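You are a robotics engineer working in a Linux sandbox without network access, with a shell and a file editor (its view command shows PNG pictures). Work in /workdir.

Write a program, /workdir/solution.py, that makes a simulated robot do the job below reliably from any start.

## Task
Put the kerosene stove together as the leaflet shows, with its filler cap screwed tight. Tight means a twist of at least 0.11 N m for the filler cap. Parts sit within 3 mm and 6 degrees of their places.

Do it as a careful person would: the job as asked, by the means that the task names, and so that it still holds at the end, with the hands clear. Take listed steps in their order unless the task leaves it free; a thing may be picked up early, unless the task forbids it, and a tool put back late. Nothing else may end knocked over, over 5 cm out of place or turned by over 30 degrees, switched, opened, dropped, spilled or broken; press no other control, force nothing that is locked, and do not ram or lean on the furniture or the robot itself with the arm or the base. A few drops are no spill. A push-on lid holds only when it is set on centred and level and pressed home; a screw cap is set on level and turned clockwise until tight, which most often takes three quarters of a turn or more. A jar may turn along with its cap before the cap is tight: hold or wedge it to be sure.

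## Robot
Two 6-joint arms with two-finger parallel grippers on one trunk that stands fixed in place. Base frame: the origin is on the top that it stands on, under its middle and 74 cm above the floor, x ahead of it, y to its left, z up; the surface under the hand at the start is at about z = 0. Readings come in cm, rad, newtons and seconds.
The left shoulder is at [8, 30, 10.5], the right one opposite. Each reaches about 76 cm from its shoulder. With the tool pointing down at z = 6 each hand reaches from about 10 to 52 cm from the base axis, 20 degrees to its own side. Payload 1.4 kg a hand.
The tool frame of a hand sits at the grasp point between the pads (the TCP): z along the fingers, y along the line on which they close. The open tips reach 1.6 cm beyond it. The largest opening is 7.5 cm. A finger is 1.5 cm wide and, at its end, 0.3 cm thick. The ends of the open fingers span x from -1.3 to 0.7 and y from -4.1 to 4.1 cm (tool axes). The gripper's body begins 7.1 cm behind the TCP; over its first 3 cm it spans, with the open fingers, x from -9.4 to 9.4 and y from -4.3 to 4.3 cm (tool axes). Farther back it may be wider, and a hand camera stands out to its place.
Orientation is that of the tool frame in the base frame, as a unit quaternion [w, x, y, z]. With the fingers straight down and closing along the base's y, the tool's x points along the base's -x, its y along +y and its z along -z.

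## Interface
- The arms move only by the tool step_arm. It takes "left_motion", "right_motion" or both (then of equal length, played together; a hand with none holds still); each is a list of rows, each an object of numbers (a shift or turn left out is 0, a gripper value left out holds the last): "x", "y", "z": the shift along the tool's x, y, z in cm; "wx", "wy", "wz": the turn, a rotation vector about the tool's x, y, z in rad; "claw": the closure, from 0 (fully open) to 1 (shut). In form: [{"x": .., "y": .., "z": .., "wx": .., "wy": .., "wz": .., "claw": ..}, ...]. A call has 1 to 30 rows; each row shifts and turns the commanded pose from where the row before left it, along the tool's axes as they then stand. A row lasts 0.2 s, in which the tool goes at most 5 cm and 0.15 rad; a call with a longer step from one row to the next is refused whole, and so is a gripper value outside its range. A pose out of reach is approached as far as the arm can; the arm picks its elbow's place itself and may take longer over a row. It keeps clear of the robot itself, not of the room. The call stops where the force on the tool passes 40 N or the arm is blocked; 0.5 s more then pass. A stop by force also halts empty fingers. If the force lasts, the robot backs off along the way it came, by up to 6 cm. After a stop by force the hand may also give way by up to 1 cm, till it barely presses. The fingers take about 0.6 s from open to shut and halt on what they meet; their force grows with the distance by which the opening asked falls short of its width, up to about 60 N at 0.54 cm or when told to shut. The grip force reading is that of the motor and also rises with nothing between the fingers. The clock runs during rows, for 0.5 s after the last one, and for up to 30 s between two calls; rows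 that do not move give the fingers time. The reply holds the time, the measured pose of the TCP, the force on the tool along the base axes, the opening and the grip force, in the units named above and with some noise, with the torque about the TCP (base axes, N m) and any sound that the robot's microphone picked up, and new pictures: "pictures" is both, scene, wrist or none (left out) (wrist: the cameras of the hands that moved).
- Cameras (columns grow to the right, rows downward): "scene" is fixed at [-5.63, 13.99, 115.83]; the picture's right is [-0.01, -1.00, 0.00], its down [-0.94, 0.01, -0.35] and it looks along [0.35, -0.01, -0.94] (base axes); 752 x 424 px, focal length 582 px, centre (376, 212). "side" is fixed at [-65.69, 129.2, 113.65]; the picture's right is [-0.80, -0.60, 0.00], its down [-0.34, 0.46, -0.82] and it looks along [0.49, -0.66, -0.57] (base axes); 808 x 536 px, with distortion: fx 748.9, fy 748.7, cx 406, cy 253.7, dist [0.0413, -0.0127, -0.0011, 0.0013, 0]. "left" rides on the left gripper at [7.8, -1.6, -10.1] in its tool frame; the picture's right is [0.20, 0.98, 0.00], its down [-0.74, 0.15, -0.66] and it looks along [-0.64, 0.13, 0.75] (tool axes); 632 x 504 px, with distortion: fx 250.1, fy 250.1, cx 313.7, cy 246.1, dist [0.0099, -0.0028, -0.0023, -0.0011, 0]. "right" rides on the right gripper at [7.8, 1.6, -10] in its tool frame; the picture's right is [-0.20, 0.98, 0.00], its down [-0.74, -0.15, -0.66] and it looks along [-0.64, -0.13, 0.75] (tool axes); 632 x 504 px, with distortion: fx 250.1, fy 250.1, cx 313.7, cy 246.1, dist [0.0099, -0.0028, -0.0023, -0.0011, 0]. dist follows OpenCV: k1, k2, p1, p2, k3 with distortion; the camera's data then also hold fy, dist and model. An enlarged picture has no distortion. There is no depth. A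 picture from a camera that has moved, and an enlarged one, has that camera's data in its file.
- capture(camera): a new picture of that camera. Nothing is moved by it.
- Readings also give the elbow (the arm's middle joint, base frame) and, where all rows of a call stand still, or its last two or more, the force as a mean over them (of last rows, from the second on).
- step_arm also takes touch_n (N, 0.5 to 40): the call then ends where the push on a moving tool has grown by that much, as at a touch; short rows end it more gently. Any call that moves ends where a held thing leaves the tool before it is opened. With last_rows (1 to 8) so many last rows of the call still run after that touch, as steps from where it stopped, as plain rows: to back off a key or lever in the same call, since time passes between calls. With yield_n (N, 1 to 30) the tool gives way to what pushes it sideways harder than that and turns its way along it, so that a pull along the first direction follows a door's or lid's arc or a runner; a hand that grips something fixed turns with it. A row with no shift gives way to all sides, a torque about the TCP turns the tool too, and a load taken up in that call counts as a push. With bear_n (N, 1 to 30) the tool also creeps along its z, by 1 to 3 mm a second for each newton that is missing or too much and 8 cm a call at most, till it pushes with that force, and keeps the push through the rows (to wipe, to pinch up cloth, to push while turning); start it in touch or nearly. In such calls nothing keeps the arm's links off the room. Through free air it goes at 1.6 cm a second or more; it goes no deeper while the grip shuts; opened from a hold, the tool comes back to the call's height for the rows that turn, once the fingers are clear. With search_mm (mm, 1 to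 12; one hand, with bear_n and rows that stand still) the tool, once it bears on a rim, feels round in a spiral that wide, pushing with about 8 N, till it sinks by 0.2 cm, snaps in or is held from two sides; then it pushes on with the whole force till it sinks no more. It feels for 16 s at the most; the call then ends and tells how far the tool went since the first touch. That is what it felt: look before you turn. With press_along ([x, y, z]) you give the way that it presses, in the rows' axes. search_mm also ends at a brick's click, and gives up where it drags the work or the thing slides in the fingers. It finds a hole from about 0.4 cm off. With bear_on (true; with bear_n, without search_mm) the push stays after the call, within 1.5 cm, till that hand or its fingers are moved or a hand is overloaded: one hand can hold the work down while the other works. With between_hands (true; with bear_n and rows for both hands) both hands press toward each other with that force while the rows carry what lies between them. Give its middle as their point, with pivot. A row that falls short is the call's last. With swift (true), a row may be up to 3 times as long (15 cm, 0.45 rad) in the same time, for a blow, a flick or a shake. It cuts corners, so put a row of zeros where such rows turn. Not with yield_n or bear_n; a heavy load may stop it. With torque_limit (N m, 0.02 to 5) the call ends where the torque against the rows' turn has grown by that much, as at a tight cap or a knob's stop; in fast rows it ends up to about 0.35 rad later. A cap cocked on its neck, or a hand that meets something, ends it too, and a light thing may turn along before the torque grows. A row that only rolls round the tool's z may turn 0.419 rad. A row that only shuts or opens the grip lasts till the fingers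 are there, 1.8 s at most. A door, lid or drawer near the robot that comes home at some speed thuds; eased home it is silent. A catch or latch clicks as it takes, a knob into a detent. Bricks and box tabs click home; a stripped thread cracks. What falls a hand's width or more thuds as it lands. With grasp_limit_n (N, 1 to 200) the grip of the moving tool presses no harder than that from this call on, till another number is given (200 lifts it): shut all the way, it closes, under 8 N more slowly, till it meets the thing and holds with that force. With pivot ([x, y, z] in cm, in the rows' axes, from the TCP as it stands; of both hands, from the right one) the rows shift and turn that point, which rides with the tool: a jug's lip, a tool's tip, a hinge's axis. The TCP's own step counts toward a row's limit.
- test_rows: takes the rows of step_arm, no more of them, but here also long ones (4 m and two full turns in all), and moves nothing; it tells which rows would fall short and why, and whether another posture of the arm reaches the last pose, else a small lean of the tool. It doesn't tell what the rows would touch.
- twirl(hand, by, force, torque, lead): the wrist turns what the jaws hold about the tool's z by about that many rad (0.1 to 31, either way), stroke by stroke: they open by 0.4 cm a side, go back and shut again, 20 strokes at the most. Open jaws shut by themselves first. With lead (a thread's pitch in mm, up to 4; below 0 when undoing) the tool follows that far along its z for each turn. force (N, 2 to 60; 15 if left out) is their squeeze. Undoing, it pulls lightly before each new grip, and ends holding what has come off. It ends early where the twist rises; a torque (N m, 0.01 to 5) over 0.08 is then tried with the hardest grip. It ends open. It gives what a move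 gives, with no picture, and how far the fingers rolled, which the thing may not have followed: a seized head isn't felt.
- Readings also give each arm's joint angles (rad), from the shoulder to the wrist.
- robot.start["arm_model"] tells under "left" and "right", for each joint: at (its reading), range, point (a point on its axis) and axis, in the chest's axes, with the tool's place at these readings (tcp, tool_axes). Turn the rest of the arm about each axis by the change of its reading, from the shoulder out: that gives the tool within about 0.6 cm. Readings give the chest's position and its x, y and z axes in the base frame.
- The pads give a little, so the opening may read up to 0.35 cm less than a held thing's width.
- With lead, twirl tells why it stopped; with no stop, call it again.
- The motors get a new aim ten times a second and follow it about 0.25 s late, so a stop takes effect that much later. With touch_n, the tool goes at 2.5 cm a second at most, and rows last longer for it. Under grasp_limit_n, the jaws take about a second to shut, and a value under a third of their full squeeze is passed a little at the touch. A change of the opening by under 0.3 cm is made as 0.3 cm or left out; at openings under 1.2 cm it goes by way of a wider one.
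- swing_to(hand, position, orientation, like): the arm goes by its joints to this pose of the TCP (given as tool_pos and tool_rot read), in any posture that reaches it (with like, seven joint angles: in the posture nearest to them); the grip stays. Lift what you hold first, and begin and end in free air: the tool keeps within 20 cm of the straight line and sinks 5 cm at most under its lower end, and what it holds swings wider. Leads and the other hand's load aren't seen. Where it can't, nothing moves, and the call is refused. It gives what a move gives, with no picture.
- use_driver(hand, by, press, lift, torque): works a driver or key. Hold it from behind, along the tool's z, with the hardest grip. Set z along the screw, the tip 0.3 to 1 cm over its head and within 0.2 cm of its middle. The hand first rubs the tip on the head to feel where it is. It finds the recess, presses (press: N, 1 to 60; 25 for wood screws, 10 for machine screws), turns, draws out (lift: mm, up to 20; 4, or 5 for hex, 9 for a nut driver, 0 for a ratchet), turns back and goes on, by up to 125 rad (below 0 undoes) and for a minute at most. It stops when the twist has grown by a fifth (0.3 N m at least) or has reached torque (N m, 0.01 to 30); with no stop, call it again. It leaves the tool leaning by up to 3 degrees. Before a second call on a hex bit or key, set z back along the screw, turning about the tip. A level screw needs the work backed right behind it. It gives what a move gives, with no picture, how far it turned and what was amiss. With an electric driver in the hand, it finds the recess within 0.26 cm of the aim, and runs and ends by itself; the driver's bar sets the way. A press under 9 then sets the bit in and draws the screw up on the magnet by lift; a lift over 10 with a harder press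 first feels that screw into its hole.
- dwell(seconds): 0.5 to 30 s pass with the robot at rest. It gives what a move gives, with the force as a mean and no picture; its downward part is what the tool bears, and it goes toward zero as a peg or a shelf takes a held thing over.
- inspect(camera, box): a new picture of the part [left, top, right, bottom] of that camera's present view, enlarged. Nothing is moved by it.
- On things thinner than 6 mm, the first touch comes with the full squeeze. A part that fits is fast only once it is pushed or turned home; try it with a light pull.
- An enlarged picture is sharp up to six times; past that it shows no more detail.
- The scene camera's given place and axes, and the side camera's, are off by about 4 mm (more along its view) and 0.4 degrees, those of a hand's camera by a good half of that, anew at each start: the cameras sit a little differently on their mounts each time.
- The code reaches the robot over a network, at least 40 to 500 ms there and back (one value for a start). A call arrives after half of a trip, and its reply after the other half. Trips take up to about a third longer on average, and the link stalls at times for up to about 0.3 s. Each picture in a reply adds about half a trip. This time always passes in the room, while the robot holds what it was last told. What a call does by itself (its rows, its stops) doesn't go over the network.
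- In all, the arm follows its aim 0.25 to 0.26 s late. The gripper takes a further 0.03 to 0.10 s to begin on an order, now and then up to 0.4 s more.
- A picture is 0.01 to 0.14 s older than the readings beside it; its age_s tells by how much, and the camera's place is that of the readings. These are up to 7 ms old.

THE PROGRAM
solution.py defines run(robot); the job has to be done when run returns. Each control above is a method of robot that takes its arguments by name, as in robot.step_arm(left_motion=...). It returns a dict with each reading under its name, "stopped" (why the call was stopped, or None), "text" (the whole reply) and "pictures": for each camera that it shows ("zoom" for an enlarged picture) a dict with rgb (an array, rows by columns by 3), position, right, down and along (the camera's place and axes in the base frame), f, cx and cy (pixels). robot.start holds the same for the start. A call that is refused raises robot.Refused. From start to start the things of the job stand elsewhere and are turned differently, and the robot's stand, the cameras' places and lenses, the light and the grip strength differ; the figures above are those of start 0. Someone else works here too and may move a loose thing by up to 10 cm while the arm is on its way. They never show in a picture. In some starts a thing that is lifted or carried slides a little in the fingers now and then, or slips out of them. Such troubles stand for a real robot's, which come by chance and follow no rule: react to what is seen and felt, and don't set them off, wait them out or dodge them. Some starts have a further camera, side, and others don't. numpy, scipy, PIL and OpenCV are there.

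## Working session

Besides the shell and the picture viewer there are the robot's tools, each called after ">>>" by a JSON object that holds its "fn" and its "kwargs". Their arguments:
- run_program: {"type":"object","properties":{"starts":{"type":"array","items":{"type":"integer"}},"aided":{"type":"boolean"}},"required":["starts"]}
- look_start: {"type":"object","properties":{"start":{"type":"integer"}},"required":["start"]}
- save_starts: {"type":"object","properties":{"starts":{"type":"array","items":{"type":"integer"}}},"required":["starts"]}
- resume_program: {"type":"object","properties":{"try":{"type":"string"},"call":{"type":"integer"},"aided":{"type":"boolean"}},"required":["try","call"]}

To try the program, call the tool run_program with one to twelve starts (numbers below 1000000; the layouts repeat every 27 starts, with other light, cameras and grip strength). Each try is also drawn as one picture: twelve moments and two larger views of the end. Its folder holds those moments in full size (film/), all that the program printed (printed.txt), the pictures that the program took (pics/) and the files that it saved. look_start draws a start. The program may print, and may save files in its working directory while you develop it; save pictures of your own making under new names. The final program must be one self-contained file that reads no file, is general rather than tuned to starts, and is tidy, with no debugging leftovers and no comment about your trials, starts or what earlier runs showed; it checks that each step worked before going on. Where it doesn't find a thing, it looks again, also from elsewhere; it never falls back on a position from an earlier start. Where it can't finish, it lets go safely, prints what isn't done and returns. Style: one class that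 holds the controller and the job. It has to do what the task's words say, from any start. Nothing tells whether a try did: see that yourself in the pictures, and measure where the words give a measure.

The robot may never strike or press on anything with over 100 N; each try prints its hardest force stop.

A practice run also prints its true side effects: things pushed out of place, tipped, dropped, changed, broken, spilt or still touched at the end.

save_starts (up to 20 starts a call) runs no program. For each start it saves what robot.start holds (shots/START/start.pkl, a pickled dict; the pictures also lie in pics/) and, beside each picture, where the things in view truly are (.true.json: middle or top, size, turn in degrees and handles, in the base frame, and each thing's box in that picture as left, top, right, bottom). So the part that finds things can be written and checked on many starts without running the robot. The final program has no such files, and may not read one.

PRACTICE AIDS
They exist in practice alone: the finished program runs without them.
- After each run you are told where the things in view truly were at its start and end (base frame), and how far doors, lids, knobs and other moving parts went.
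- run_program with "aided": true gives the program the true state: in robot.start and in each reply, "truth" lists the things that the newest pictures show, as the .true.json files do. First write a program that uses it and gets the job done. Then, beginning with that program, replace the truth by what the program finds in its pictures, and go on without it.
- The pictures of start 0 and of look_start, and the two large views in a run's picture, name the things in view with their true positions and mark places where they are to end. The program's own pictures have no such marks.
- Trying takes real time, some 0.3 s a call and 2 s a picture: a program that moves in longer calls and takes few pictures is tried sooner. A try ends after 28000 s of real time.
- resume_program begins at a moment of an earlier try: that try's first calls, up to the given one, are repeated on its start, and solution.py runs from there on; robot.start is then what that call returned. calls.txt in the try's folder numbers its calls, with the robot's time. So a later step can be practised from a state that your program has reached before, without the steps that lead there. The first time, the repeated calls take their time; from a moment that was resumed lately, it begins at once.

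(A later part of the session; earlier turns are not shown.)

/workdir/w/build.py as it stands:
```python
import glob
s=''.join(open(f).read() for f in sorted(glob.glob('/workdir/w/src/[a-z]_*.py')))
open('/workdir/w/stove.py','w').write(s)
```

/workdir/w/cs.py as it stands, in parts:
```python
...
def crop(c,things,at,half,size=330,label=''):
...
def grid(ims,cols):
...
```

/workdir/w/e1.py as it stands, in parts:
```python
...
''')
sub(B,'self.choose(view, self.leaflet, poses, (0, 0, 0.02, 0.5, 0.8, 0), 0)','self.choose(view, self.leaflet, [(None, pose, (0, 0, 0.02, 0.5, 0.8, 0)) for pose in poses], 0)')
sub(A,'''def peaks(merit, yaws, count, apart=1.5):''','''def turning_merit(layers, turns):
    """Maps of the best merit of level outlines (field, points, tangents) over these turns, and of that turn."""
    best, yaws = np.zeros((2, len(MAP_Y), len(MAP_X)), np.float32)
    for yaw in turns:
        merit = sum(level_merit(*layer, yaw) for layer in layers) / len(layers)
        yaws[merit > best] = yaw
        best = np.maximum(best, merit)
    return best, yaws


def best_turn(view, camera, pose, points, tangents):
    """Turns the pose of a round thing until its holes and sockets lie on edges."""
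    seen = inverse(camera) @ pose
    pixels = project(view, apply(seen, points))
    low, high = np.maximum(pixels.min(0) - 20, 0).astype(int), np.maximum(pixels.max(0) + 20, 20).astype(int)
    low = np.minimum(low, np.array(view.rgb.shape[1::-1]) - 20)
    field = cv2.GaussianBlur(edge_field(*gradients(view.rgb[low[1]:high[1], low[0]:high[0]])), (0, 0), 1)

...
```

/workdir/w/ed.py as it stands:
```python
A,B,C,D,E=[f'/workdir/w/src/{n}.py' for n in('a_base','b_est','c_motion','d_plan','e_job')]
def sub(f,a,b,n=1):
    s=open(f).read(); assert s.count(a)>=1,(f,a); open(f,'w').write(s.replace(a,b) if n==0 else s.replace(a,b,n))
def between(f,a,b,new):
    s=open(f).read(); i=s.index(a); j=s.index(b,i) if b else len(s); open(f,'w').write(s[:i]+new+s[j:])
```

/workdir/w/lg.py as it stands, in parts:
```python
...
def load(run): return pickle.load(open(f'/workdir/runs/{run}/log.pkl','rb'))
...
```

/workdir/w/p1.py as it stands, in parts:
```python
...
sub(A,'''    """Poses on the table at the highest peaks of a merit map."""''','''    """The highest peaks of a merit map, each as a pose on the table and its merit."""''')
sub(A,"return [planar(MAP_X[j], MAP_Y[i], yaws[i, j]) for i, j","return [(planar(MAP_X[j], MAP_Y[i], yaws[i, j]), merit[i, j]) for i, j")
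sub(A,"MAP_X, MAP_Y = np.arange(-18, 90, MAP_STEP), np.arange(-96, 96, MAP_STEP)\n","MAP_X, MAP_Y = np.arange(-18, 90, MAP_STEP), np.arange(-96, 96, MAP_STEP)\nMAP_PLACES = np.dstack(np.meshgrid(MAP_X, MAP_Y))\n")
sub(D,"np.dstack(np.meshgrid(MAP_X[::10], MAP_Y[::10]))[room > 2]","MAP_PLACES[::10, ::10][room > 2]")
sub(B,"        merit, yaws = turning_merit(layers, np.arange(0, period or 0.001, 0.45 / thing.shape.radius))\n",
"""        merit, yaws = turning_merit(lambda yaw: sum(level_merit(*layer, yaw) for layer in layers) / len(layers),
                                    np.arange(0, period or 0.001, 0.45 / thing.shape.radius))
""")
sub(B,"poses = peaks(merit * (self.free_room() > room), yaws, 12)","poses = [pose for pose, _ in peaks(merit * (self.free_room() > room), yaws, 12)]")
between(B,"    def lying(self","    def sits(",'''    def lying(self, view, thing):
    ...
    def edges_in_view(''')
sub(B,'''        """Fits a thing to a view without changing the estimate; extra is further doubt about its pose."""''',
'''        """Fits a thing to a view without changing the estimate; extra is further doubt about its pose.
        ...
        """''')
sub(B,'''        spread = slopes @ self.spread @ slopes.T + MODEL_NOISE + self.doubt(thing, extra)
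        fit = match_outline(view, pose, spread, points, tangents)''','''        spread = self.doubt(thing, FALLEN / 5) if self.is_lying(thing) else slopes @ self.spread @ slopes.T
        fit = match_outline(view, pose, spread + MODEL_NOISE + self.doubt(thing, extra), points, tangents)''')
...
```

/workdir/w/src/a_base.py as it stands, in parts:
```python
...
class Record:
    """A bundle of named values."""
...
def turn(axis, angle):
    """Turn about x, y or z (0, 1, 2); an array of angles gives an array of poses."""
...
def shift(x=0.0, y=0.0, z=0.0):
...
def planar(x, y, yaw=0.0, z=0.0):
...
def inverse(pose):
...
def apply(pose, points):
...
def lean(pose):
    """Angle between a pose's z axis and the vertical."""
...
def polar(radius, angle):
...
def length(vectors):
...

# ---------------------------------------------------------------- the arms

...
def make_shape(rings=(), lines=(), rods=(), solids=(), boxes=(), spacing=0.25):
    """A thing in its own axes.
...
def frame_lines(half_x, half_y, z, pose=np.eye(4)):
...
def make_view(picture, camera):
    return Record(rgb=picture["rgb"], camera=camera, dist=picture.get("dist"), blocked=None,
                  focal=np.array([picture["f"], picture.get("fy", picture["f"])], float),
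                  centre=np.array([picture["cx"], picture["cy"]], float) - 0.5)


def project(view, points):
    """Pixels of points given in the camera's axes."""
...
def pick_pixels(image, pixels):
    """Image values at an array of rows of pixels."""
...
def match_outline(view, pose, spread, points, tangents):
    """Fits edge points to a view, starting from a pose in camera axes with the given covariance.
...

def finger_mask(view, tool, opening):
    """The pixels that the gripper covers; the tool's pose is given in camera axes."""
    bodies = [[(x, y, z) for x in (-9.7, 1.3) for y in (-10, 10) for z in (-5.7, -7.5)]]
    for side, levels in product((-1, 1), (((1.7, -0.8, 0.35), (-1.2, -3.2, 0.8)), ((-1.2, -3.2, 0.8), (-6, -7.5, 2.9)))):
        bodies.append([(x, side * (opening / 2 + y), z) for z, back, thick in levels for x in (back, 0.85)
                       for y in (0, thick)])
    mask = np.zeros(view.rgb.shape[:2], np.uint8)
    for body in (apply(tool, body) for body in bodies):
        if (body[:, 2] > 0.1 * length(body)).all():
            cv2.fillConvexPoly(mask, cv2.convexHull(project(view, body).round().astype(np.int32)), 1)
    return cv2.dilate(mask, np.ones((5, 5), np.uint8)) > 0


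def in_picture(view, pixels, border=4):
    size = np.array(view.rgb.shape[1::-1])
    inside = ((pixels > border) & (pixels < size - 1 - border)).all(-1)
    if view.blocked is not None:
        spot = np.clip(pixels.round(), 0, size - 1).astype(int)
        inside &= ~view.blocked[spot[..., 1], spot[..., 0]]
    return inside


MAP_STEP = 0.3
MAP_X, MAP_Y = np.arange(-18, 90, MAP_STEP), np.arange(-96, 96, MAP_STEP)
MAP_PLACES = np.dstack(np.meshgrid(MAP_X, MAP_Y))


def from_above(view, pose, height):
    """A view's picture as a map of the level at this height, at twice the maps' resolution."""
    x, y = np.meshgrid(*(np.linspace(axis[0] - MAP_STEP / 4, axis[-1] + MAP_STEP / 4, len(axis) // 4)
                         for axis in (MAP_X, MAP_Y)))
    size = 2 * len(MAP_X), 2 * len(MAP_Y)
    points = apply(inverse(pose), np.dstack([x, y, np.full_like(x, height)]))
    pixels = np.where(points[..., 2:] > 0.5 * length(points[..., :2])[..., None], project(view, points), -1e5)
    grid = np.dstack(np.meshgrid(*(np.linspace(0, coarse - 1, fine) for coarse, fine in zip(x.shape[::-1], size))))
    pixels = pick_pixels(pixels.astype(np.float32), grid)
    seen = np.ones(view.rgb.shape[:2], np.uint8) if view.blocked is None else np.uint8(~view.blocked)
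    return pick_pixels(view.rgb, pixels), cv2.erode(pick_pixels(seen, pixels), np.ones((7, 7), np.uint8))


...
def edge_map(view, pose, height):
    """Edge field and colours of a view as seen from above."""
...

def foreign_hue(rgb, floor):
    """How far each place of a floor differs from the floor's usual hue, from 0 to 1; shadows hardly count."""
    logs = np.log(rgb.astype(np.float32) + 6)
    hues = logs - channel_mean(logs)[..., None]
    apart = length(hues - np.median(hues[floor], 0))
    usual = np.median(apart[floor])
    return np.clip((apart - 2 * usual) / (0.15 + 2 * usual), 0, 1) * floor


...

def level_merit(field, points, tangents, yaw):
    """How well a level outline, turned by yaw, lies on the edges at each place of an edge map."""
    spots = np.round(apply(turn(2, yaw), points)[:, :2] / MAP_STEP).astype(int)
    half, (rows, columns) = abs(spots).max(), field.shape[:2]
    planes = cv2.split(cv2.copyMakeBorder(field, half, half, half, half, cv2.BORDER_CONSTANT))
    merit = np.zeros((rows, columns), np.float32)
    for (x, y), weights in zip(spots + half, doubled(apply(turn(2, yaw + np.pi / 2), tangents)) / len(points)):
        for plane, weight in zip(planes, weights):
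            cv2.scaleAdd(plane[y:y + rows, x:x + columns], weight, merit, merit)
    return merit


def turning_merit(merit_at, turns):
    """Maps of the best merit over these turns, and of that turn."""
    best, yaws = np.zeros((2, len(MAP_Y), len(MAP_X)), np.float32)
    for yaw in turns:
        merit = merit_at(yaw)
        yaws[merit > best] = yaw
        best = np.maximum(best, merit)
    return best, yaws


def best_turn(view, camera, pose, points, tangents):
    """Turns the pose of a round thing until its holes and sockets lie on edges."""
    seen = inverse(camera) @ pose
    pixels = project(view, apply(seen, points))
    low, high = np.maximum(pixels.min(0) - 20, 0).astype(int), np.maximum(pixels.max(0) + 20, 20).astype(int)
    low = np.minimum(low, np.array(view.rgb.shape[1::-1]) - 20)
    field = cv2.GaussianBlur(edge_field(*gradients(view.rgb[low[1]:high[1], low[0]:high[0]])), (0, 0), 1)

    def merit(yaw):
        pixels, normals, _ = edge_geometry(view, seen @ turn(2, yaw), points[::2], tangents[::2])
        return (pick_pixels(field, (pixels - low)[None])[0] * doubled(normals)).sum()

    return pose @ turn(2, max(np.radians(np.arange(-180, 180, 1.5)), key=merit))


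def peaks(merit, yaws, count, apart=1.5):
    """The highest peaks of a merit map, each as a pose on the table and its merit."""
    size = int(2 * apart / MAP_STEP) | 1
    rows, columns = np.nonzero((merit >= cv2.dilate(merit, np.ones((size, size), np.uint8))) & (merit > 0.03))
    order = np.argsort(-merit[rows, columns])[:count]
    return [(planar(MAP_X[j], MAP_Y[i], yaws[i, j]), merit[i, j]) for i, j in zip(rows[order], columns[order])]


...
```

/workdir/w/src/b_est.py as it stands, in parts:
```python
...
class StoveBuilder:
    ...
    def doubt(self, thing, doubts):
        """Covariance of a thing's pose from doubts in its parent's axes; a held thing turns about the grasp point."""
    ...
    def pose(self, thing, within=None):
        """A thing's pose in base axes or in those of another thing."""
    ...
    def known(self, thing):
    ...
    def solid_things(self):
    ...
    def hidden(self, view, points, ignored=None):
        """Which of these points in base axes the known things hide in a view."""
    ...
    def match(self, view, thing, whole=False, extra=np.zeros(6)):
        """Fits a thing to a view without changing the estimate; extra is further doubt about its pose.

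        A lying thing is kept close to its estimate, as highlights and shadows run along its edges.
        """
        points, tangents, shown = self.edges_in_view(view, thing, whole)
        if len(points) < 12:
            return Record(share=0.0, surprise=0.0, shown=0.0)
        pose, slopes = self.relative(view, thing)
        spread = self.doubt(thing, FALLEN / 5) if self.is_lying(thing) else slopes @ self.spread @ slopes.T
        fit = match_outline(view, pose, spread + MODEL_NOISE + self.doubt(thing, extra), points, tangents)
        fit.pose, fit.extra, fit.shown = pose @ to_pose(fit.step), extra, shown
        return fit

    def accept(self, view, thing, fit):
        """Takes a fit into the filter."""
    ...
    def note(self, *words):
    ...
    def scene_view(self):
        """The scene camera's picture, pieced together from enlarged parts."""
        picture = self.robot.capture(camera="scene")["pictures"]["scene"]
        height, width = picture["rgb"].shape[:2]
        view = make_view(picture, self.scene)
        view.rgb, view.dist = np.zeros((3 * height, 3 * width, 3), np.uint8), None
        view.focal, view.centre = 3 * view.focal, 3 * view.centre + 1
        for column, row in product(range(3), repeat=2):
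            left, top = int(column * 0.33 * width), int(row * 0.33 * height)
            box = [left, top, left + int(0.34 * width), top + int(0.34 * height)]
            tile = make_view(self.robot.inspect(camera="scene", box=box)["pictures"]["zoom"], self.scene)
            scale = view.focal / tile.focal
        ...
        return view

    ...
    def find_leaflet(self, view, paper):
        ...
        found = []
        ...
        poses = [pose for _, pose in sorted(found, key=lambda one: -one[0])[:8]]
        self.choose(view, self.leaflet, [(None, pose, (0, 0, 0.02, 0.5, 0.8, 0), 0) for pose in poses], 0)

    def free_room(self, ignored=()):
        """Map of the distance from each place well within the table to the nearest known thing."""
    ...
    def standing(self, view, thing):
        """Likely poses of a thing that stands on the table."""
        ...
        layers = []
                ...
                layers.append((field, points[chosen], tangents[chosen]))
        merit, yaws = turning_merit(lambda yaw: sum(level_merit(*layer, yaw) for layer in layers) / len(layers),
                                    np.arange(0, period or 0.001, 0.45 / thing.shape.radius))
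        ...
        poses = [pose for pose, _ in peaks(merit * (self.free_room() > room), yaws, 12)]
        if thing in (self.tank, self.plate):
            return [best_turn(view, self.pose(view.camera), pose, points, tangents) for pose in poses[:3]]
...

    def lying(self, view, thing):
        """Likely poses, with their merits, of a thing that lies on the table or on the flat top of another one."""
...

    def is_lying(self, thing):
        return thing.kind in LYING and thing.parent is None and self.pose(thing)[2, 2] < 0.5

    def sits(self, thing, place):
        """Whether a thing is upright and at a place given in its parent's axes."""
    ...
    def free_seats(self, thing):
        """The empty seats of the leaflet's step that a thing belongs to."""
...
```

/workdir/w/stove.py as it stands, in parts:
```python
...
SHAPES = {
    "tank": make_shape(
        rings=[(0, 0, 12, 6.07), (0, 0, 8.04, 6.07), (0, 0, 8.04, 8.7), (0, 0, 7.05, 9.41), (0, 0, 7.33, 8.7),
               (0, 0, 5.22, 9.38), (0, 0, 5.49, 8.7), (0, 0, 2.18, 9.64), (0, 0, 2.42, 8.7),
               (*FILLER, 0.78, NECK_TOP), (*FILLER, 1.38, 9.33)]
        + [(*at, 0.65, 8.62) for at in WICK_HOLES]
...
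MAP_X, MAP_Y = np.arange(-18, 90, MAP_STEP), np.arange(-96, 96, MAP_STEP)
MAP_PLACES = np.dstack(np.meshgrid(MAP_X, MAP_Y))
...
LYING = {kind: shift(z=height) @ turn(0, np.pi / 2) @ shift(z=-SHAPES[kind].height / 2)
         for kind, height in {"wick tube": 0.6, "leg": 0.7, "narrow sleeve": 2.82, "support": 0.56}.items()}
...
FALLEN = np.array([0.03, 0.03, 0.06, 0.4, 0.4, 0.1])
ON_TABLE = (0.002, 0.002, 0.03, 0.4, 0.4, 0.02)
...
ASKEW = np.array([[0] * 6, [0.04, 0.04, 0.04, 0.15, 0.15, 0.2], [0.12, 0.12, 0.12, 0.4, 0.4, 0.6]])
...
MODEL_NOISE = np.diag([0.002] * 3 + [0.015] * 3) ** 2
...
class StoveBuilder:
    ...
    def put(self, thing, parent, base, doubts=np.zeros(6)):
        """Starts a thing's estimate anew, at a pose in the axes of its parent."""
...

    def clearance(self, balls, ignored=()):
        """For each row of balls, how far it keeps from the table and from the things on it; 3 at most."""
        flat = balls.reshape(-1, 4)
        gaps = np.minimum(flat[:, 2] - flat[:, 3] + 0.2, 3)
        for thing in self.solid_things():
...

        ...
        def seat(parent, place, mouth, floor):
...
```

View /tmp/m.png

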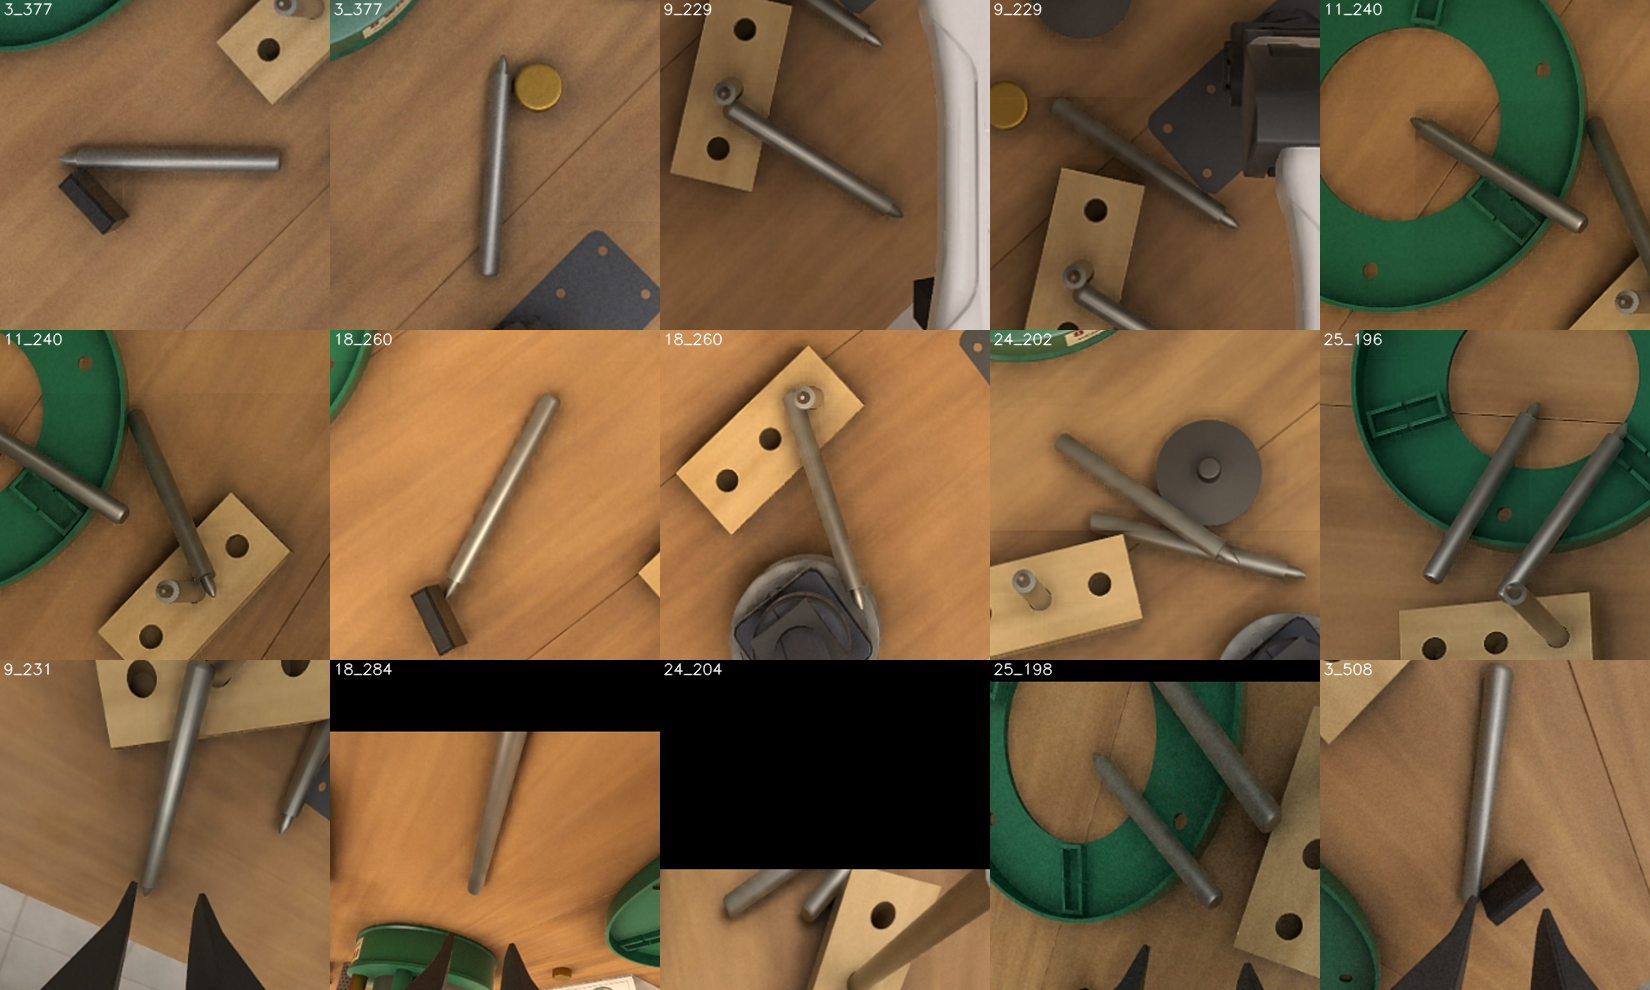

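```bash
cd /workdir/w; cp -r src src_019; grep -n "def lying" -A24 src_017/b_est.py; grep -n "^LYING = " -B2 -A6 src_017/b_est.py; cat t50.py | head -30
```

```text
437:    def lying(self, view, thing):
438-        """Likely poses of a thing that lies on the table or on the flat top of another one."""
439-        rest = LYING[thing.kind]
440-        low, high = apply(rest, thing.shape.hull).min(0), apply(rest, thing.shape.hull).max(0)
441-        frame = make_shape(lines=frame_lines(*high[:2], 0), spacing=0.4)
442-        floors = [(0.0, self.free_room([thing]) > 0.2, 8)]
443-        for other in self.solid_things():
444-            if other.kind in FLOORS:
445-                x, y, z = self.pose(other)[:3, 3]
446-                floors.append((z + FLOORS[other.kind][0], np.hypot(MAP_X - x, MAP_Y[:, None] - y) < FLOORS[other.kind][1], 2))
447-        poses = []
448-        for height, within, count in floors:
449-            field = edge_map(view, self.pose(view.camera), height + (low[2] + high[2]) / 2)[0]
450-            merit, yaws = turning_merit([(field, frame.points, frame.tangents)], np.arange(0, np.pi, 0.45 / frame.radius))
451-            poses += [shift(z=height) @ pose @ turn(2, end) @ rest for pose in peaks(merit * within, yaws, count) for end in (0, np.pi)]
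452-        return poses
453-
454-    def choose(self, view, thing, places, least):
455-        """Takes the one of these places (parent, pose, doubts) at which a thing fits the view best, if well enough."""
456-        best = Record(merit=-1.0)
457-        for parent, pose, doubts in places:
458-            self.put(thing, parent, pose, doubts)
459-            fit = self.match(view, thing, whole=True)
460-            fit.place, fit.merit = (parent, pose, doubts), fit.share * min(1, 2.5 * fit.shown) * (1 - 0.1 * (doubts is FALLEN))
461-            best = max(best, fit, key=lambda one: one.merit)
6-          "support": ((3.45,), np.pi, 0.8)}
7-# How the things that can fall over come to lie, with their middle over the origin.
8:LYING = {kind: shift(z=height) @ turn(0, np.pi / 2) @ shift(z=-SHAPES[kind].height / 2)
9-         for kind, height in {"wick tube": 0.6, "leg": 0.7, "narrow sleeve": 2.82, "support": 0.56}.items()}
10-# The height and radius of the flat tops on which a fallen thing may stay.
11-FLOORS = {"tank": (TANK_TOP, 12), "plate": (0.5, 12), "wick rack": (2.4, 8), "leg rack": (3.4, 6)}
12-FALLEN = (0.02, 0.02, 0.06, 0.4, 0.4, 0.1)
13-ON_TABLE = (0.002, 0.002, 0.03, 0.4, 0.4, 0.02)
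14-# Growing doubts about a thing that was jogged, one that sits askew and one that slid in the fingers.
from t21 import *
r=np.random.default_rng(1)
for s in map(int,sys.argv[1:]):
  for k in (1,6,4,8):
    out=[]
    for trial in range(5):
        b=load_layout(s); b.note=lambda *a:None
        for things,seats in b.steps[:k]:
            for t,se in zip(things,seats): b.put(t,se.parent,se.pose); t.seat=se
        things,seats=b.steps[k]; t=things[0]
        for x,se in zip(things[1:],seats[1:]): b.put(x,se.parent,se.pose); x.seat=se
        o=b.pose(t)[:2,3]; b.lose(t); room=b.free_room()
        while True:
            p=o+r.normal(0,8,2); i,j=int((p[1]-MAP_Y[0])/MAP_STEP),int((p[0]-MAP_X[0])/MAP_STEP)
            if room[i,j]>t.shape.height/2: break
        b.put(t,None,planar(*p,r.uniform(0,6.28))@LYING[t.kind],FALLEN)
        try:
            j=b.plan([t],seats[:1]); z=(b.pose(t)@j.hold@j.skew)
            out.append('%s%.0f t%.2f w%.1f z%.1f%s'%(j.arm.side[0],j.cost,j.grip.tilt,j.grip.width,z[2,3],'' if j.seat in seats else '>' if j.seat.parent is None else '>R'))
        except Trouble: out.append('NONE@%.0f,%.0f'%tuple(p))
    print(s,t.kind[:6],' | '.join(out),flush=True)
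```

```bash
cd /workdir/w; cat > p2.py <<'EOF'
from ed import *
between(A,'def finger_mask','def in_picture','''def silhouette(view, bodies):
    """The pixels that convex bodies cover; their corners are given in camera axes."""
    mask = np.zeros(view.rgb.shape[:2], np.uint8)
    for body in bodies:
        if (body[:, 2] > 0.1 * length(body)).all():
            cv2.fillConvexPoly(mask, cv2.convexHull(project(view, body).round().astype(np.int32)), 1)
    return cv2.dilate(mask, np.ones((5, 5), np.uint8)) > 0


def finger_mask(view, tool, opening):
    """The pixels that the gripper covers; the tool's pose is given in camera axes."""
    bodies = [[(x, y, z) for x in (-9.7, 1.3) for y in (-10, 10) for z in (-5.7, -7.5)]]
    for side, levels in product((-1, 1), (((1.7, -0.8, 0.35), (-1.2, -3.2, 0.8)), ((-1.2, -3.2, 0.8), (-6, -7.5, 2.9)))):
        bodies.append([(x, side * (opening / 2 + y), z) for z, back, thick in levels for x in (back, 0.85)
                       for y in (0, thick)])
    return silhouette(view, [apply(tool, body) for body in bodies])


''')
sub(A,'''blocked=None,
                  focal''','''blocked=np.zeros(picture["rgb"].shape[:2], bool),
                  focal''')
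sub(A,'''    return Record(rgb=picture["rgb"], camera=camera, dist=picture.get("dist"), blocked=''','''    return Record(rgb=picture["rgb"], camera=camera, dist=picture.get("dist"),
                  blocked=''')
between(A,'def in_picture','MAP_STEP = ','''def in_picture(view, pixels, border=4):
    size = np.array(view.rgb.shape[1::-1])
    spots = np.clip(pixels.round(), 0, size - 1).astype(int)
    return ((pixels > border) & (pixels < size - 1 - border)).all(-1) & ~view.blocked[spots[..., 1], spots[..., 0]]


def metal_hues(rgb, wood):
    """How much each pixel has the hue of steel and that of brass, from 0 to 1; wood are pixels of the bare table."""
    hues = -np.diff(np.log(cv2.GaussianBlur(rgb.astype(np.float32), (0, 0), 1.3) + 6))
    red, yellow = cv2.split(hues - np.median(pick_pixels(hues, wood[None])[0], 0))
    return np.clip(np.dstack([(np.minimum(-red, -yellow) - 0.05) / 0.1 * (red > -0.7),
                              (yellow - 0.1) / 0.15 * (red > -0.4)]), 0, 1)


''')
sub(A,'''    seen = np.ones(view.rgb.shape[:2], np.uint8) if view.blocked is None else np.uint8(~view.blocked)
    return pick_pixels(view.rgb, pixels), cv2.erode(pick_pixels(seen, pixels), np.ones((7, 7), np.uint8))''','''    return pick_pixels(view.rgb, pixels), cv2.erode(pick_pixels(np.uint8(~view.blocked), pixels), np.ones((7, 7), np.uint8))''')
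between(A,'def foreign_hue','def level_merit','')
sub(B,'''view.rgb, view.dist = np.zeros((3 * height, 3 * width, 3), np.uint8), None
        view.focal, view.centre = 3 * view.focal, 3 * view.centre + 1''','''view.rgb, view.blocked = np.zeros((3 * height, 3 * width, 3), np.uint8), np.zeros((3 * height, 3 * width), bool)
        view.focal, view.centre, view.dist = 3 * view.focal, 3 * view.centre + 1, None''')
sub(B,'''    def choose(self''','''    def metal_view(self, view):
        """A view to keep, which shows the hues of steel and brass and leaves out the grey things that are known."""
        camera = self.pose(view.camera)
        greys = [apply(inverse(camera) @ self.pose(thing), piece) for thing in self.solid_things()
                 if thing not in (self.tank, self.plate, self.wick_rack, self.leg_rack) for piece in thing.shape.pieces]
        kept = Record(**vars(view), colours=view.rgb)
        kept.camera = Record(**{**vars(self.trunk), "base": camera})
        kept.blocked = view.blocked | silhouette(view, greys)
        bare = np.insert(MAP_PLACES[self.free_room() > 1][::41], 2, 0, 1)
        wood = project(view, apply(inverse(camera), bare[~self.hidden(view, bare)]))
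        kept.rgb = metal_hues(view.rgb, np.vstack([view.centre, wood[in_picture(kept, wood)]]))
        return kept

    def choose(self''')
EOF
python3 p2.py; python3 build.py; cat > t64.py <<'EOF'
from cs import *
C=pickle.load(open('/workdir/cases/all019.pkl','rb'))
for c in C.values():
    if c.view.blocked is None: c.view.blocked=np.zeros(c.view.rgb.shape[:2],bool)
def show(c):
    v=c.b.metal_view(c.view); g=c.view.rgb.mean(-1,keepdims=True)*.4*np.ones(3); g[v.blocked]*=(1,.3,.3)
    g=g+v.rgb[...,:1]*(0,160,255)*~v.blocked[...,None]+v.rgb[...,1:]*(255,200,0)*~v.blocked[...,None]
    return np.clip(g,0,255).astype(np.uint8)[...,::-1]
if __name__=='__main__':
    a=[cv2.resize(show(C[n]),(940,530),interpolation=cv2.INTER_AREA) for n in ('18_260','9_060')]
    h=[cv2.resize(show(C[n]),(470,375),interpolation=cv2.INTER_AREA) for n in ('3_061','3_161','9_063','11_064','9_231','18_284','25_198','18_511')]
    cv2.imwrite('/tmp/m.png',np.vstack([np.hstack(a),np.hstack(h[:4]),np.hstack(h[4:])]))
EOF
python3 t64.py
```

```text
(no output)
```

View /tmp/m.png

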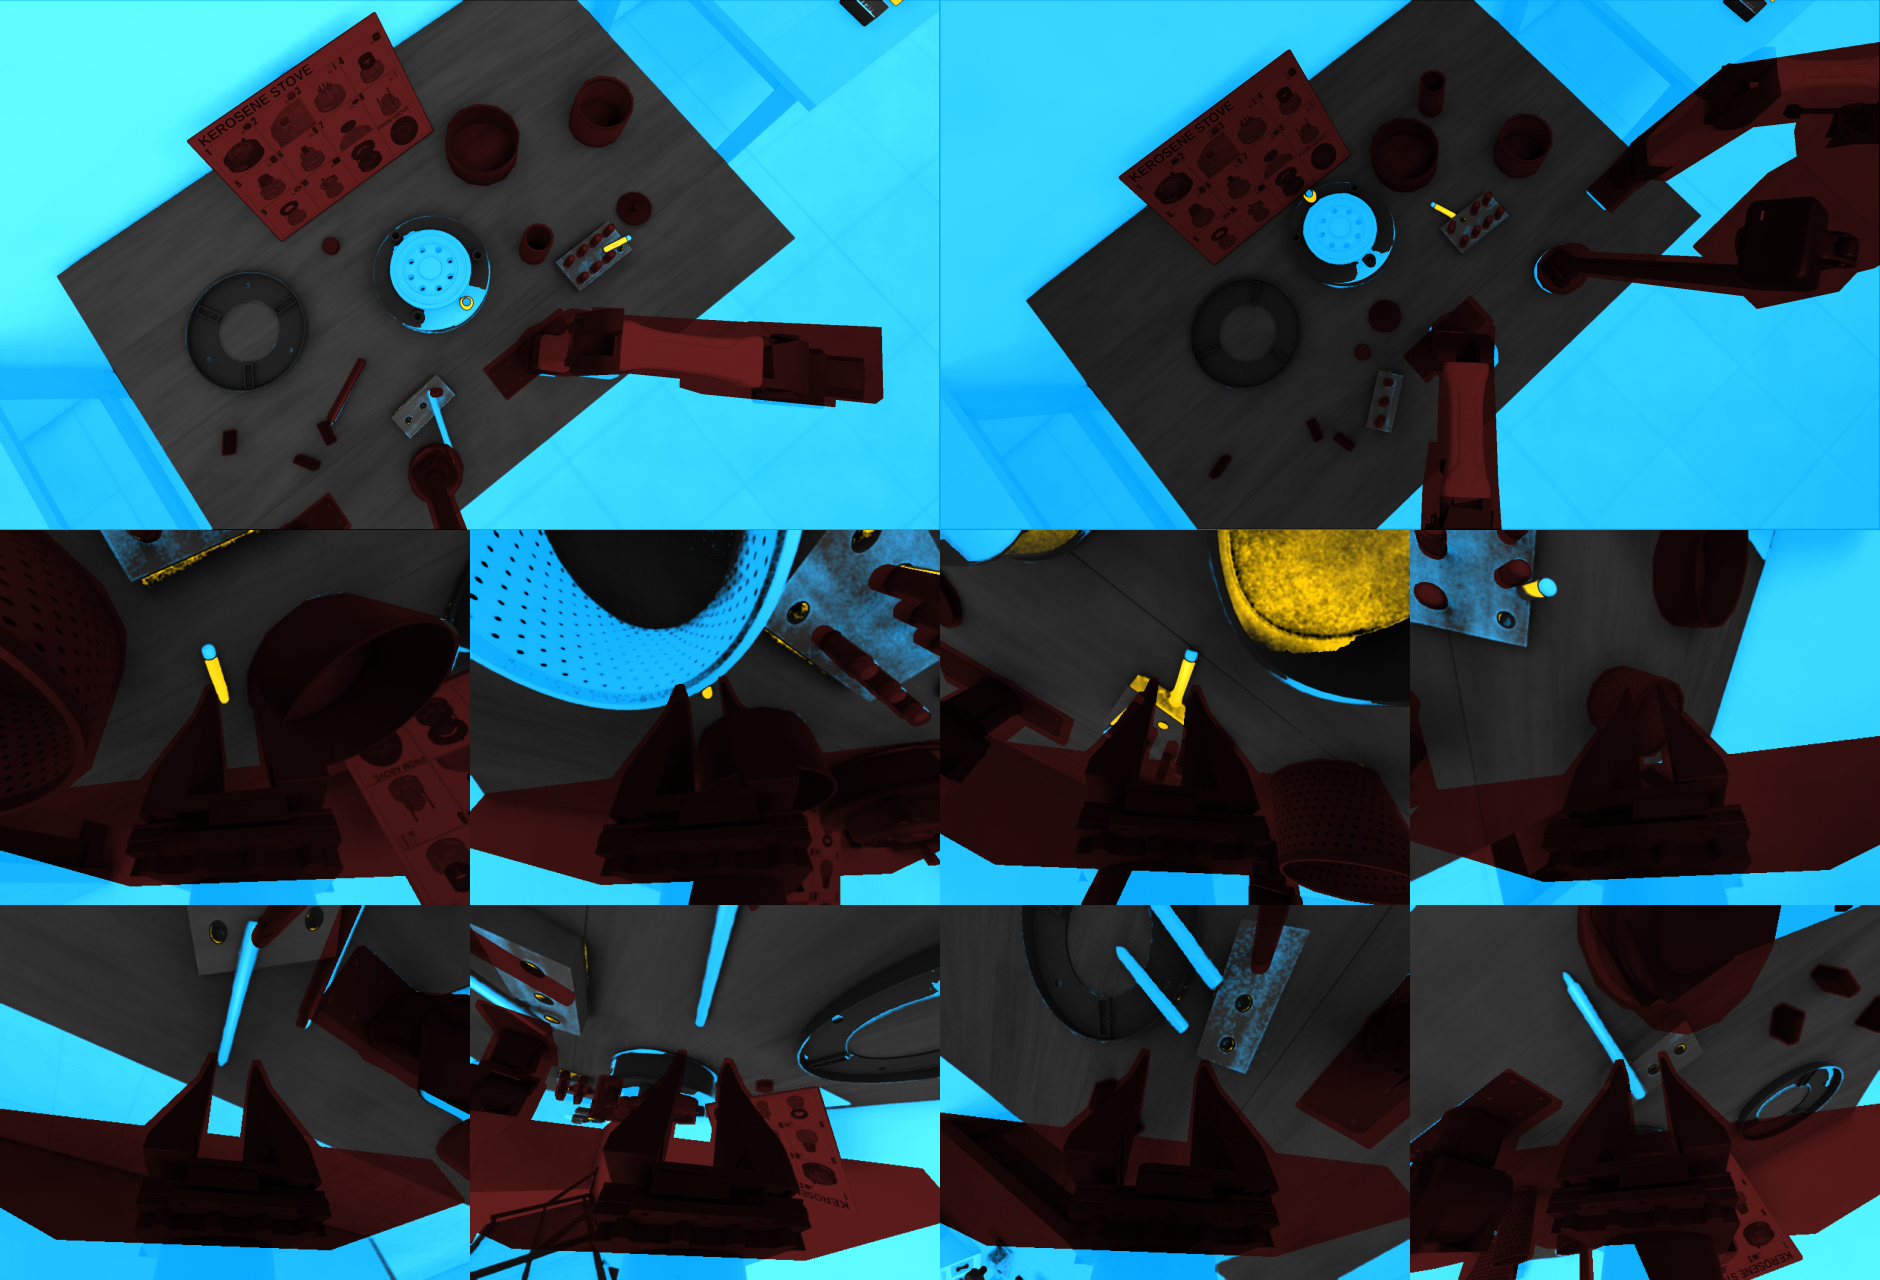

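```bash
cd /workdir/w; cat > p3.py <<'EOF'
from ed import *
sub(A,'(np.minimum(-red, -yellow) - 0.05) / 0.1','(np.minimum(-red, -yellow) - 0.07) / 0.1')
between(B,'# The height and radius of the flat tops','FALLEN =','''# Marks along the rods, by which a fallen one is known: height, radius and hue (0 for steel or wick, 1 for brass).
RODS = {"leg": np.array([(z, 0.7, 0) for z in (0.25, *np.linspace(0.7, 13.1, 12))] + [(13.9, 0.35, 0), (14.35, 0.25, 0)]),
        "wick tube": np.array([(z, 0.6, 1) for z in np.linspace(0.3, 4.9, 7)] + [(5.85, 0.5, 0)])}
''')
between(B,'    def lying(self','    def metal_view','''    def lying(self, view, thing):
        """Likely poses of a thing that lies on the table."""
        rest = LYING[thing.kind]
        frame = make_shape(lines=frame_lines(*apply(rest, thing.shape.hull).max(0)[:2], 0), spacing=0.4)
        field, rgb = edge_map(view, self.pose(view.camera), rest[2, 3])
        merit, yaws = turning_merit([(field, frame.points, frame.tangents)], np.arange(0, np.pi, 0.45 / frame.radius))
        return [pose @ turn(2, end) @ rest for pose in peaks(merit * darkness(rgb) * (self.free_room() > 1), yaws, 8)
                for end in (0, np.pi)]

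''')
between(B,'        merit, yaws = turning_merit(lambda yaw: sum','        if thing in (self.tank, self.plate)','''        merit, yaws = turning_merit(layers, np.arange(0, period or 0.001, 0.45 / thing.shape.radius))
        if thing.kind == "support":
            merit *= darkness(rgb)
        poses = peaks(merit * (self.free_room() > room), yaws, 12)
''')
between(A,'def turning_merit','def best_turn','''def turning_merit(layers, turns):
    """Maps of the best merit of an outline's levels over these turns, and of that turn."""
    best, yaws = np.zeros((2, len(MAP_Y), len(MAP_X)), np.float32)
    for yaw in turns:
        merit = sum(level_merit(*layer, yaw) for layer in layers) / len(layers)
        yaws[merit > best] = yaw
        best = np.maximum(best, merit)
    return best, yaws


def darkness(rgb):
    """How much darker than its surroundings each place of a map is, from 0 to 1."""
    red = cv2.blur(rgb[..., 0].astype(np.float32), (3, 3)) + 1
    return 1 - red / cv2.morphologyEx(red, cv2.MORPH_CLOSE, np.ones((23, 23), np.uint8))


''')
sub(A,'"""The highest peaks of a merit map, each as a pose on the table and its merit."""','"""The highest peaks of a merit map, as poses on the table."""')
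sub(A,'[(planar(MAP_X[j], MAP_Y[i], yaws[i, j]), merit[i, j]) for','[planar(MAP_X[j], MAP_Y[i], yaws[i, j]) for')
between(B,'    def choose(self','    def is_lying','''    def rod_evidence(self, view, kind, middles, axes):
        """How strongly a metal view speaks for (up to 1) or against rods with these middles and axes."""
        heights, radii, hues = RODS[kind].T
        camera = self.pose(view.camera)
        rays = unit(camera[:3, 3] - middles)
        across = np.cross(axes, rays)
        marks = middles[:, None] + (heights - SHAPES[kind].height / 2)[:, None] * axes[:, None]
        aside = np.c_[0 * radii, radii * 0.55, radii * -0.55, radii + 0.3, -radii - 0.3]
        pixels = project(view, apply(inverse(camera), marks[:, :, None] + aside[..., None] * unit(across)[:, None, None]))
        found = pick_pixels(view.rgb, pixels.reshape(len(axes), -1, 2)).reshape(pixels.shape)
        found = np.where(hues[:, None], found[..., 1], found[..., 0])
        shown = in_picture(view, pixels[:, :, 0])
        shown[shown] = ~self.hidden(view, (marks + 0.5 * rays[:, None])[shown])
        scores = found[..., :3].mean(-1) * (1.7 - found[..., 3:].max(-1)) - 0.7
        return (scores * shown).mean(1) * length(across)

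    def rod_unrest(self, kind, middles, axes):
        """How far the two halves of rods with these middles and axes are from resting on something."""
        points = middles[:, None, None] + np.linspace(-0.48, 0.48, 20).reshape(2, 10, 1) * SHAPES[kind].height * axes[:, None, None]
        gaps = self.clearance(np.insert(points, 3, SHAPES[kind].radius, -1), [arm.body for arm in self.arms], 0.0)
        return np.minimum(abs(gaps), 1.5).sum(1)

    def rod_guesses(self, view, kind):
        """Middles and axes of rods that would lie over the slim patches of their hue in a metal view."""
        camera, radius, count = self.pose(view.camera), SHAPES[kind].radius, 4000
        hues, seen = map(to_map, from_above(view, camera, radius))
        hue = hues[..., int(RODS[kind][0, 2])]
        slim = cv2.blur(cv2.morphologyEx(hue, cv2.MORPH_TOPHAT, np.ones((11, 11), np.uint8)), (3, 3)) * seen * self.table
        odds = slim.ravel().astype(float) ** 4 + 1e-9
        middles = np.insert(self.random.choice(MAP_PLACES.reshape(-1, 2), count, p=odds / odds.sum()), 2, radius, 1)
        rises = self.random.exponential(3.0, count) * (self.random.random(count) < 0.6)
        middles += (camera[:3, 3] - middles) * rises[:, None] / camera[2, 3]
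        pitches = self.random.normal(0, 2 * rises / SHAPES[kind].height)
        return middles, np.c_[(*polar(np.cos(pitches), self.random.uniform(0, 2 * np.pi, count)), np.sin(pitches))]

    def fit_rod(self, thing, middles, axes):
        """Improves guesses at a fallen rod by all the views of it; gives the best pose and its merit."""
        half, eye = thing.shape.height / 2, self.pose(thing.views[0].camera)[:3, 3]
        for jitter in np.geomspace(0.8, 0.06, 10):
            merits = sum(self.rod_evidence(view, thing.kind, middles, axes) for view in thing.views)
            merits -= 0.07 * self.rod_unrest(thing.kind, middles, axes) + 0.003 * length(middles - thing.last)
            chosen = np.repeat(np.argsort(-merits)[:25], 30)
            middle, axis = middles[chosen[0]], axes[chosen[0]]
            steps = self.random.normal(0, jitter, (2, len(chosen), 4)) * np.linspace(0, 1, 30)[np.arange(len(chosen)) % 30, None]
            steps = steps[..., :3] + 3 * steps[..., 3:] * unit(eye - middles[chosen])
            middles, axes = middles[chosen] + steps[0], unit(axes[chosen] + steps[1] / half)
            axes[2::3] *= -1
        return shift(*middle) @ turn(2, np.arctan2(axis[0], -axis[1])) @ turn(0, np.arccos(axis[2])) @ shift(z=-half), merits.max()

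    def choose(self, view, thing, places, least):
        """Takes the one of these places (parent, pose, doubts) at which a thing fits the view best, if well enough."""
        best = Record(merit=-1.0)
        for place in places:
            self.put(thing, *place)
            fit = self.match(view, thing, whole=True)
            fit.place, fit.merit = place, fit.share * min(1, 2.5 * fit.shown)
            if thing.last.any() and fit.merit > 0.45: self.note("   cand", (self.pose(thing) @ shift(z=thing.shape.height / 2))[:3, 3], self.pose(thing)[:3, 2], float(fit.merit))
            best = max(best, fit, key=lambda one: one.merit)
            if place[2] is ON_TABLE and (best.merit > 0.75 or (best.merit > 0.6 and best.merit > 2 * fit.merit)):
                break
        self.note("  choose", thing.kind, best.merit)
        if best.merit <= least:
            thing.parent = thing.base = None
            return False
        self.put(thing, *best.place)
        self.accept(view, thing, best)
        return True

    def find(self, view, thing):
        """Seeks a thing in a view: in a seat that it was over, fallen over or standing on the table."""
        seats = [seat for seat in self.free_seats(thing) if thing is not self.cap
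                 and length((self.pose(seat.parent) @ seat.pose)[:2, 3] - thing.last[:2]) < 2]
        places = [(seat.parent, seat.pose, ASKEW[1]) for seat in seats if view.camera is not self.scene or thing.shape.radius > 2.5]
        if thing.kind in LYING and thing.last.any():
            places += [(None, pose, FALLEN) for pose in self.lying(view, thing)]
        places += [(None, pose, ON_TABLE) for pose in self.standing(view, thing)]
        found = self.choose(view, thing, places, 0.33 if thing.shape.radius > 5 else 0.5)
        thing.seat = next((seat for seat in seats if thing.base is seat.pose and self.sits(thing, seat.pose)), None)
        return found

''')
sub(B,'(0, 0, 0.02, 0.5, 0.8, 0), 0) for pose','(0, 0, 0.02, 0.5, 0.8, 0)) for pose')
sub(B,'''extra is further doubt about its pose.

        A lying thing is kept close to its estimate, as highlights and shadows run along its edges.
        """''','''extra is further doubt about its pose."""''')
sub(B,'''        spread = self.doubt(thing, FALLEN / 5) if self.is_lying(thing) else slopes @ self.spread @ slopes.T
        fit = match_outline(view, pose, spread + MODEL_NOISE + self.doubt(thing, extra), points, tangents)''','''        spread = slopes @ self.spread @ slopes.T + MODEL_NOISE + self.doubt(thing, extra)
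        fit = match_outline(view, pose, spread, points, tangents)''')
sub(A,'''# ---------------------------------------------------------------- the arms''','''def unit(vectors):
    return vectors / (length(vectors)[..., None] + 1e-9)


# ---------------------------------------------------------------- the arms''')
sub(D,'def clearance(self, balls, ignored=()):','def clearance(self, balls, ignored=(), table=-0.2):')
sub(D,'flat[:, 2] - flat[:, 3] + 0.2, 3)','flat[:, 2] - flat[:, 3] - table, 3)')
EOF
python3 p3.py; python3 build.py; cat > t65.py <<'EOF'
from t64 import *
G=[('3_057','3_061'),('3_157',),('3_157','3_161'),('3_356',),('3_377',),('9_060','9_063'),('9_208',),('9_229',),('9_229','9_231'),('11_062','11_064'),('11_212',),('11_240',),('18_053',),('18_236',),('18_236','18_284'),('18_260',),('24_053',),('24_178',),('24_202',),('25_053',),('25_174',),('25_196','25_198'),('18_511',),('3_356','3_508')]
ims=[]
for g in G:
    views=[C[n].b.metal_view(C[n].view) for n in g]; c=C[g[-1]]; b,t=c.b,c.thing; t.views=views; t.last=C[g[0]].thing.last; t0=time.time()
    M,X=map(np.vstack,zip(*[b.rod_guesses(v,t.kind) for v in views]))
    pose,m=b.fit_rod(t,M,X); mid=apply(pose,(0,0,t.shape.height/2)); ax=pose[:3,2]
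    tr=min(odd(c,t.kind),key=lambda x:length(x['centre']-mid))
    print(g,'%.2f'%m,[round(float(b.rod_evidence(v,t.kind,mid[None],ax[None])[0]),2) for v in views],'err',np.round(mid-tr['centre'],1),'tilt %.0f/%d'%(np.degrees(lean(pose)),tr['tilt']),'unrest %.2f'%b.rod_unrest(t.kind,mid[None],ax[None])[0],'%.1fs'%(time.time()-t0))
    b.put(t,None,pose); ims.append(crop(c,[t],mid,t.shape.height*.55+2.5,size=270,label=g[-1])); t.base=None
grid(ims,6)
EOF
python3 t65.py
```

```text
('3_057', '3_061') 1.73 [0.96, 0.84] err [-0.   0.3 -0.2] tilt 90/90 unrest 0.34 2.2s
('3_157',) 0.96 [1.0] err [-0.2  0.4  0. ] tilt 90/90 unrest 0.01 0.9s
('3_157', '3_161') 1.06 [1.0, 0.1] err [-0.2  0.4 -0. ] tilt 88/90 unrest 0.09 1.8s
('3_356',) 0.92 [0.96] err [-0.  -0.4 -0. ] tilt 90/90 unrest 0.09 1.5s
('3_377',) 0.92 [0.98] err [-0.1  0.   0.7] tilt 84/90 unrest 0.04 1.4s
('9_060', '9_063') 1.78 [0.99, 0.83] err [0.2 0.9 0.1] tilt 92/90 unrest 0.16 2.0s
('9_208',) 0.78 [0.84] err [0.4 0.4 0. ] tilt 90/90 unrest 0.16 1.5s
('9_229',) 0.85 [0.9] err [0.7 0.3 0.8] tilt 113/110 unrest 0.12 1.4s
('9_229', '9_231') 1.64 [0.86, 0.86] err [ 0.8  0.4 -0.2] tilt 108/110 unrest 0.62 3.3s
('11_062', '11_064') 0.43 [0.32, 0.14] err [-1.   0.8  0.1] tilt 1/0 unrest 0.33 1.6s
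('11_212',) 0.80 [0.86] err [-0.9  0.   0.2] tilt 107/106 unrest 0.34 1.1s
('11_240',) 0.84 [0.89] err [-0.9 -0.1  0.2] tilt 101/101 unrest 0.14 1.1s
('18_053',) 0.93 [0.98] err [-0.8  0.7  0.1] tilt 83/90 unrest 0.39 0.8s
('18_236',) 0.90 [0.97] err [-0.3 -0.3  0.2] tilt 88/90 unrest 0.30 1.4s
('18_236', '18_284') 1.48 [0.98, 0.58] err [-0.2 -0.2 -0.1] tilt 92/90 unrest 0.47 3.2s
('18_260',) 0.52 [0.55] err [-0.1 -0.   2.2] tilt 72/85 unrest 0.12 1.0s
('24_053',) 0.90 [0.98] err [-0.7  1.   0.6] tilt 78/90 unrest 0.66 0.8s
('24_178',) 0.87 [0.91] err [0.2 0.8 0. ] tilt 90/90 unrest 0.01 1.2s
('24_202',) 0.44 [0.49] err [0.2 0.8 0.1] tilt 97/84 unrest 0.08 0.9s
('25_053',) 0.94 [0.98] err [0.8 0.2 0.1] tilt 85/90 unrest 0.28 0.7s
('25_174',) 0.87 [0.92] err [0.4 0.1 0.1] tilt 101/103 unrest 0.00 1.1s
('25_196', '25_198') 1.62 [0.92, 0.75] err [0.4 0.1 0. ] tilt 102/103 unrest 0.18 2.8s
('18_511',) 0.75 [0.78] err [0.1 0.  0.1] tilt 108/111 unrest 0.21 1.0s
('3_356', '3_508') 1.65 [0.94, 0.75] err [-0.1 -0.4  0.1] tilt 89/90 unrest 0.02 2.5s
```

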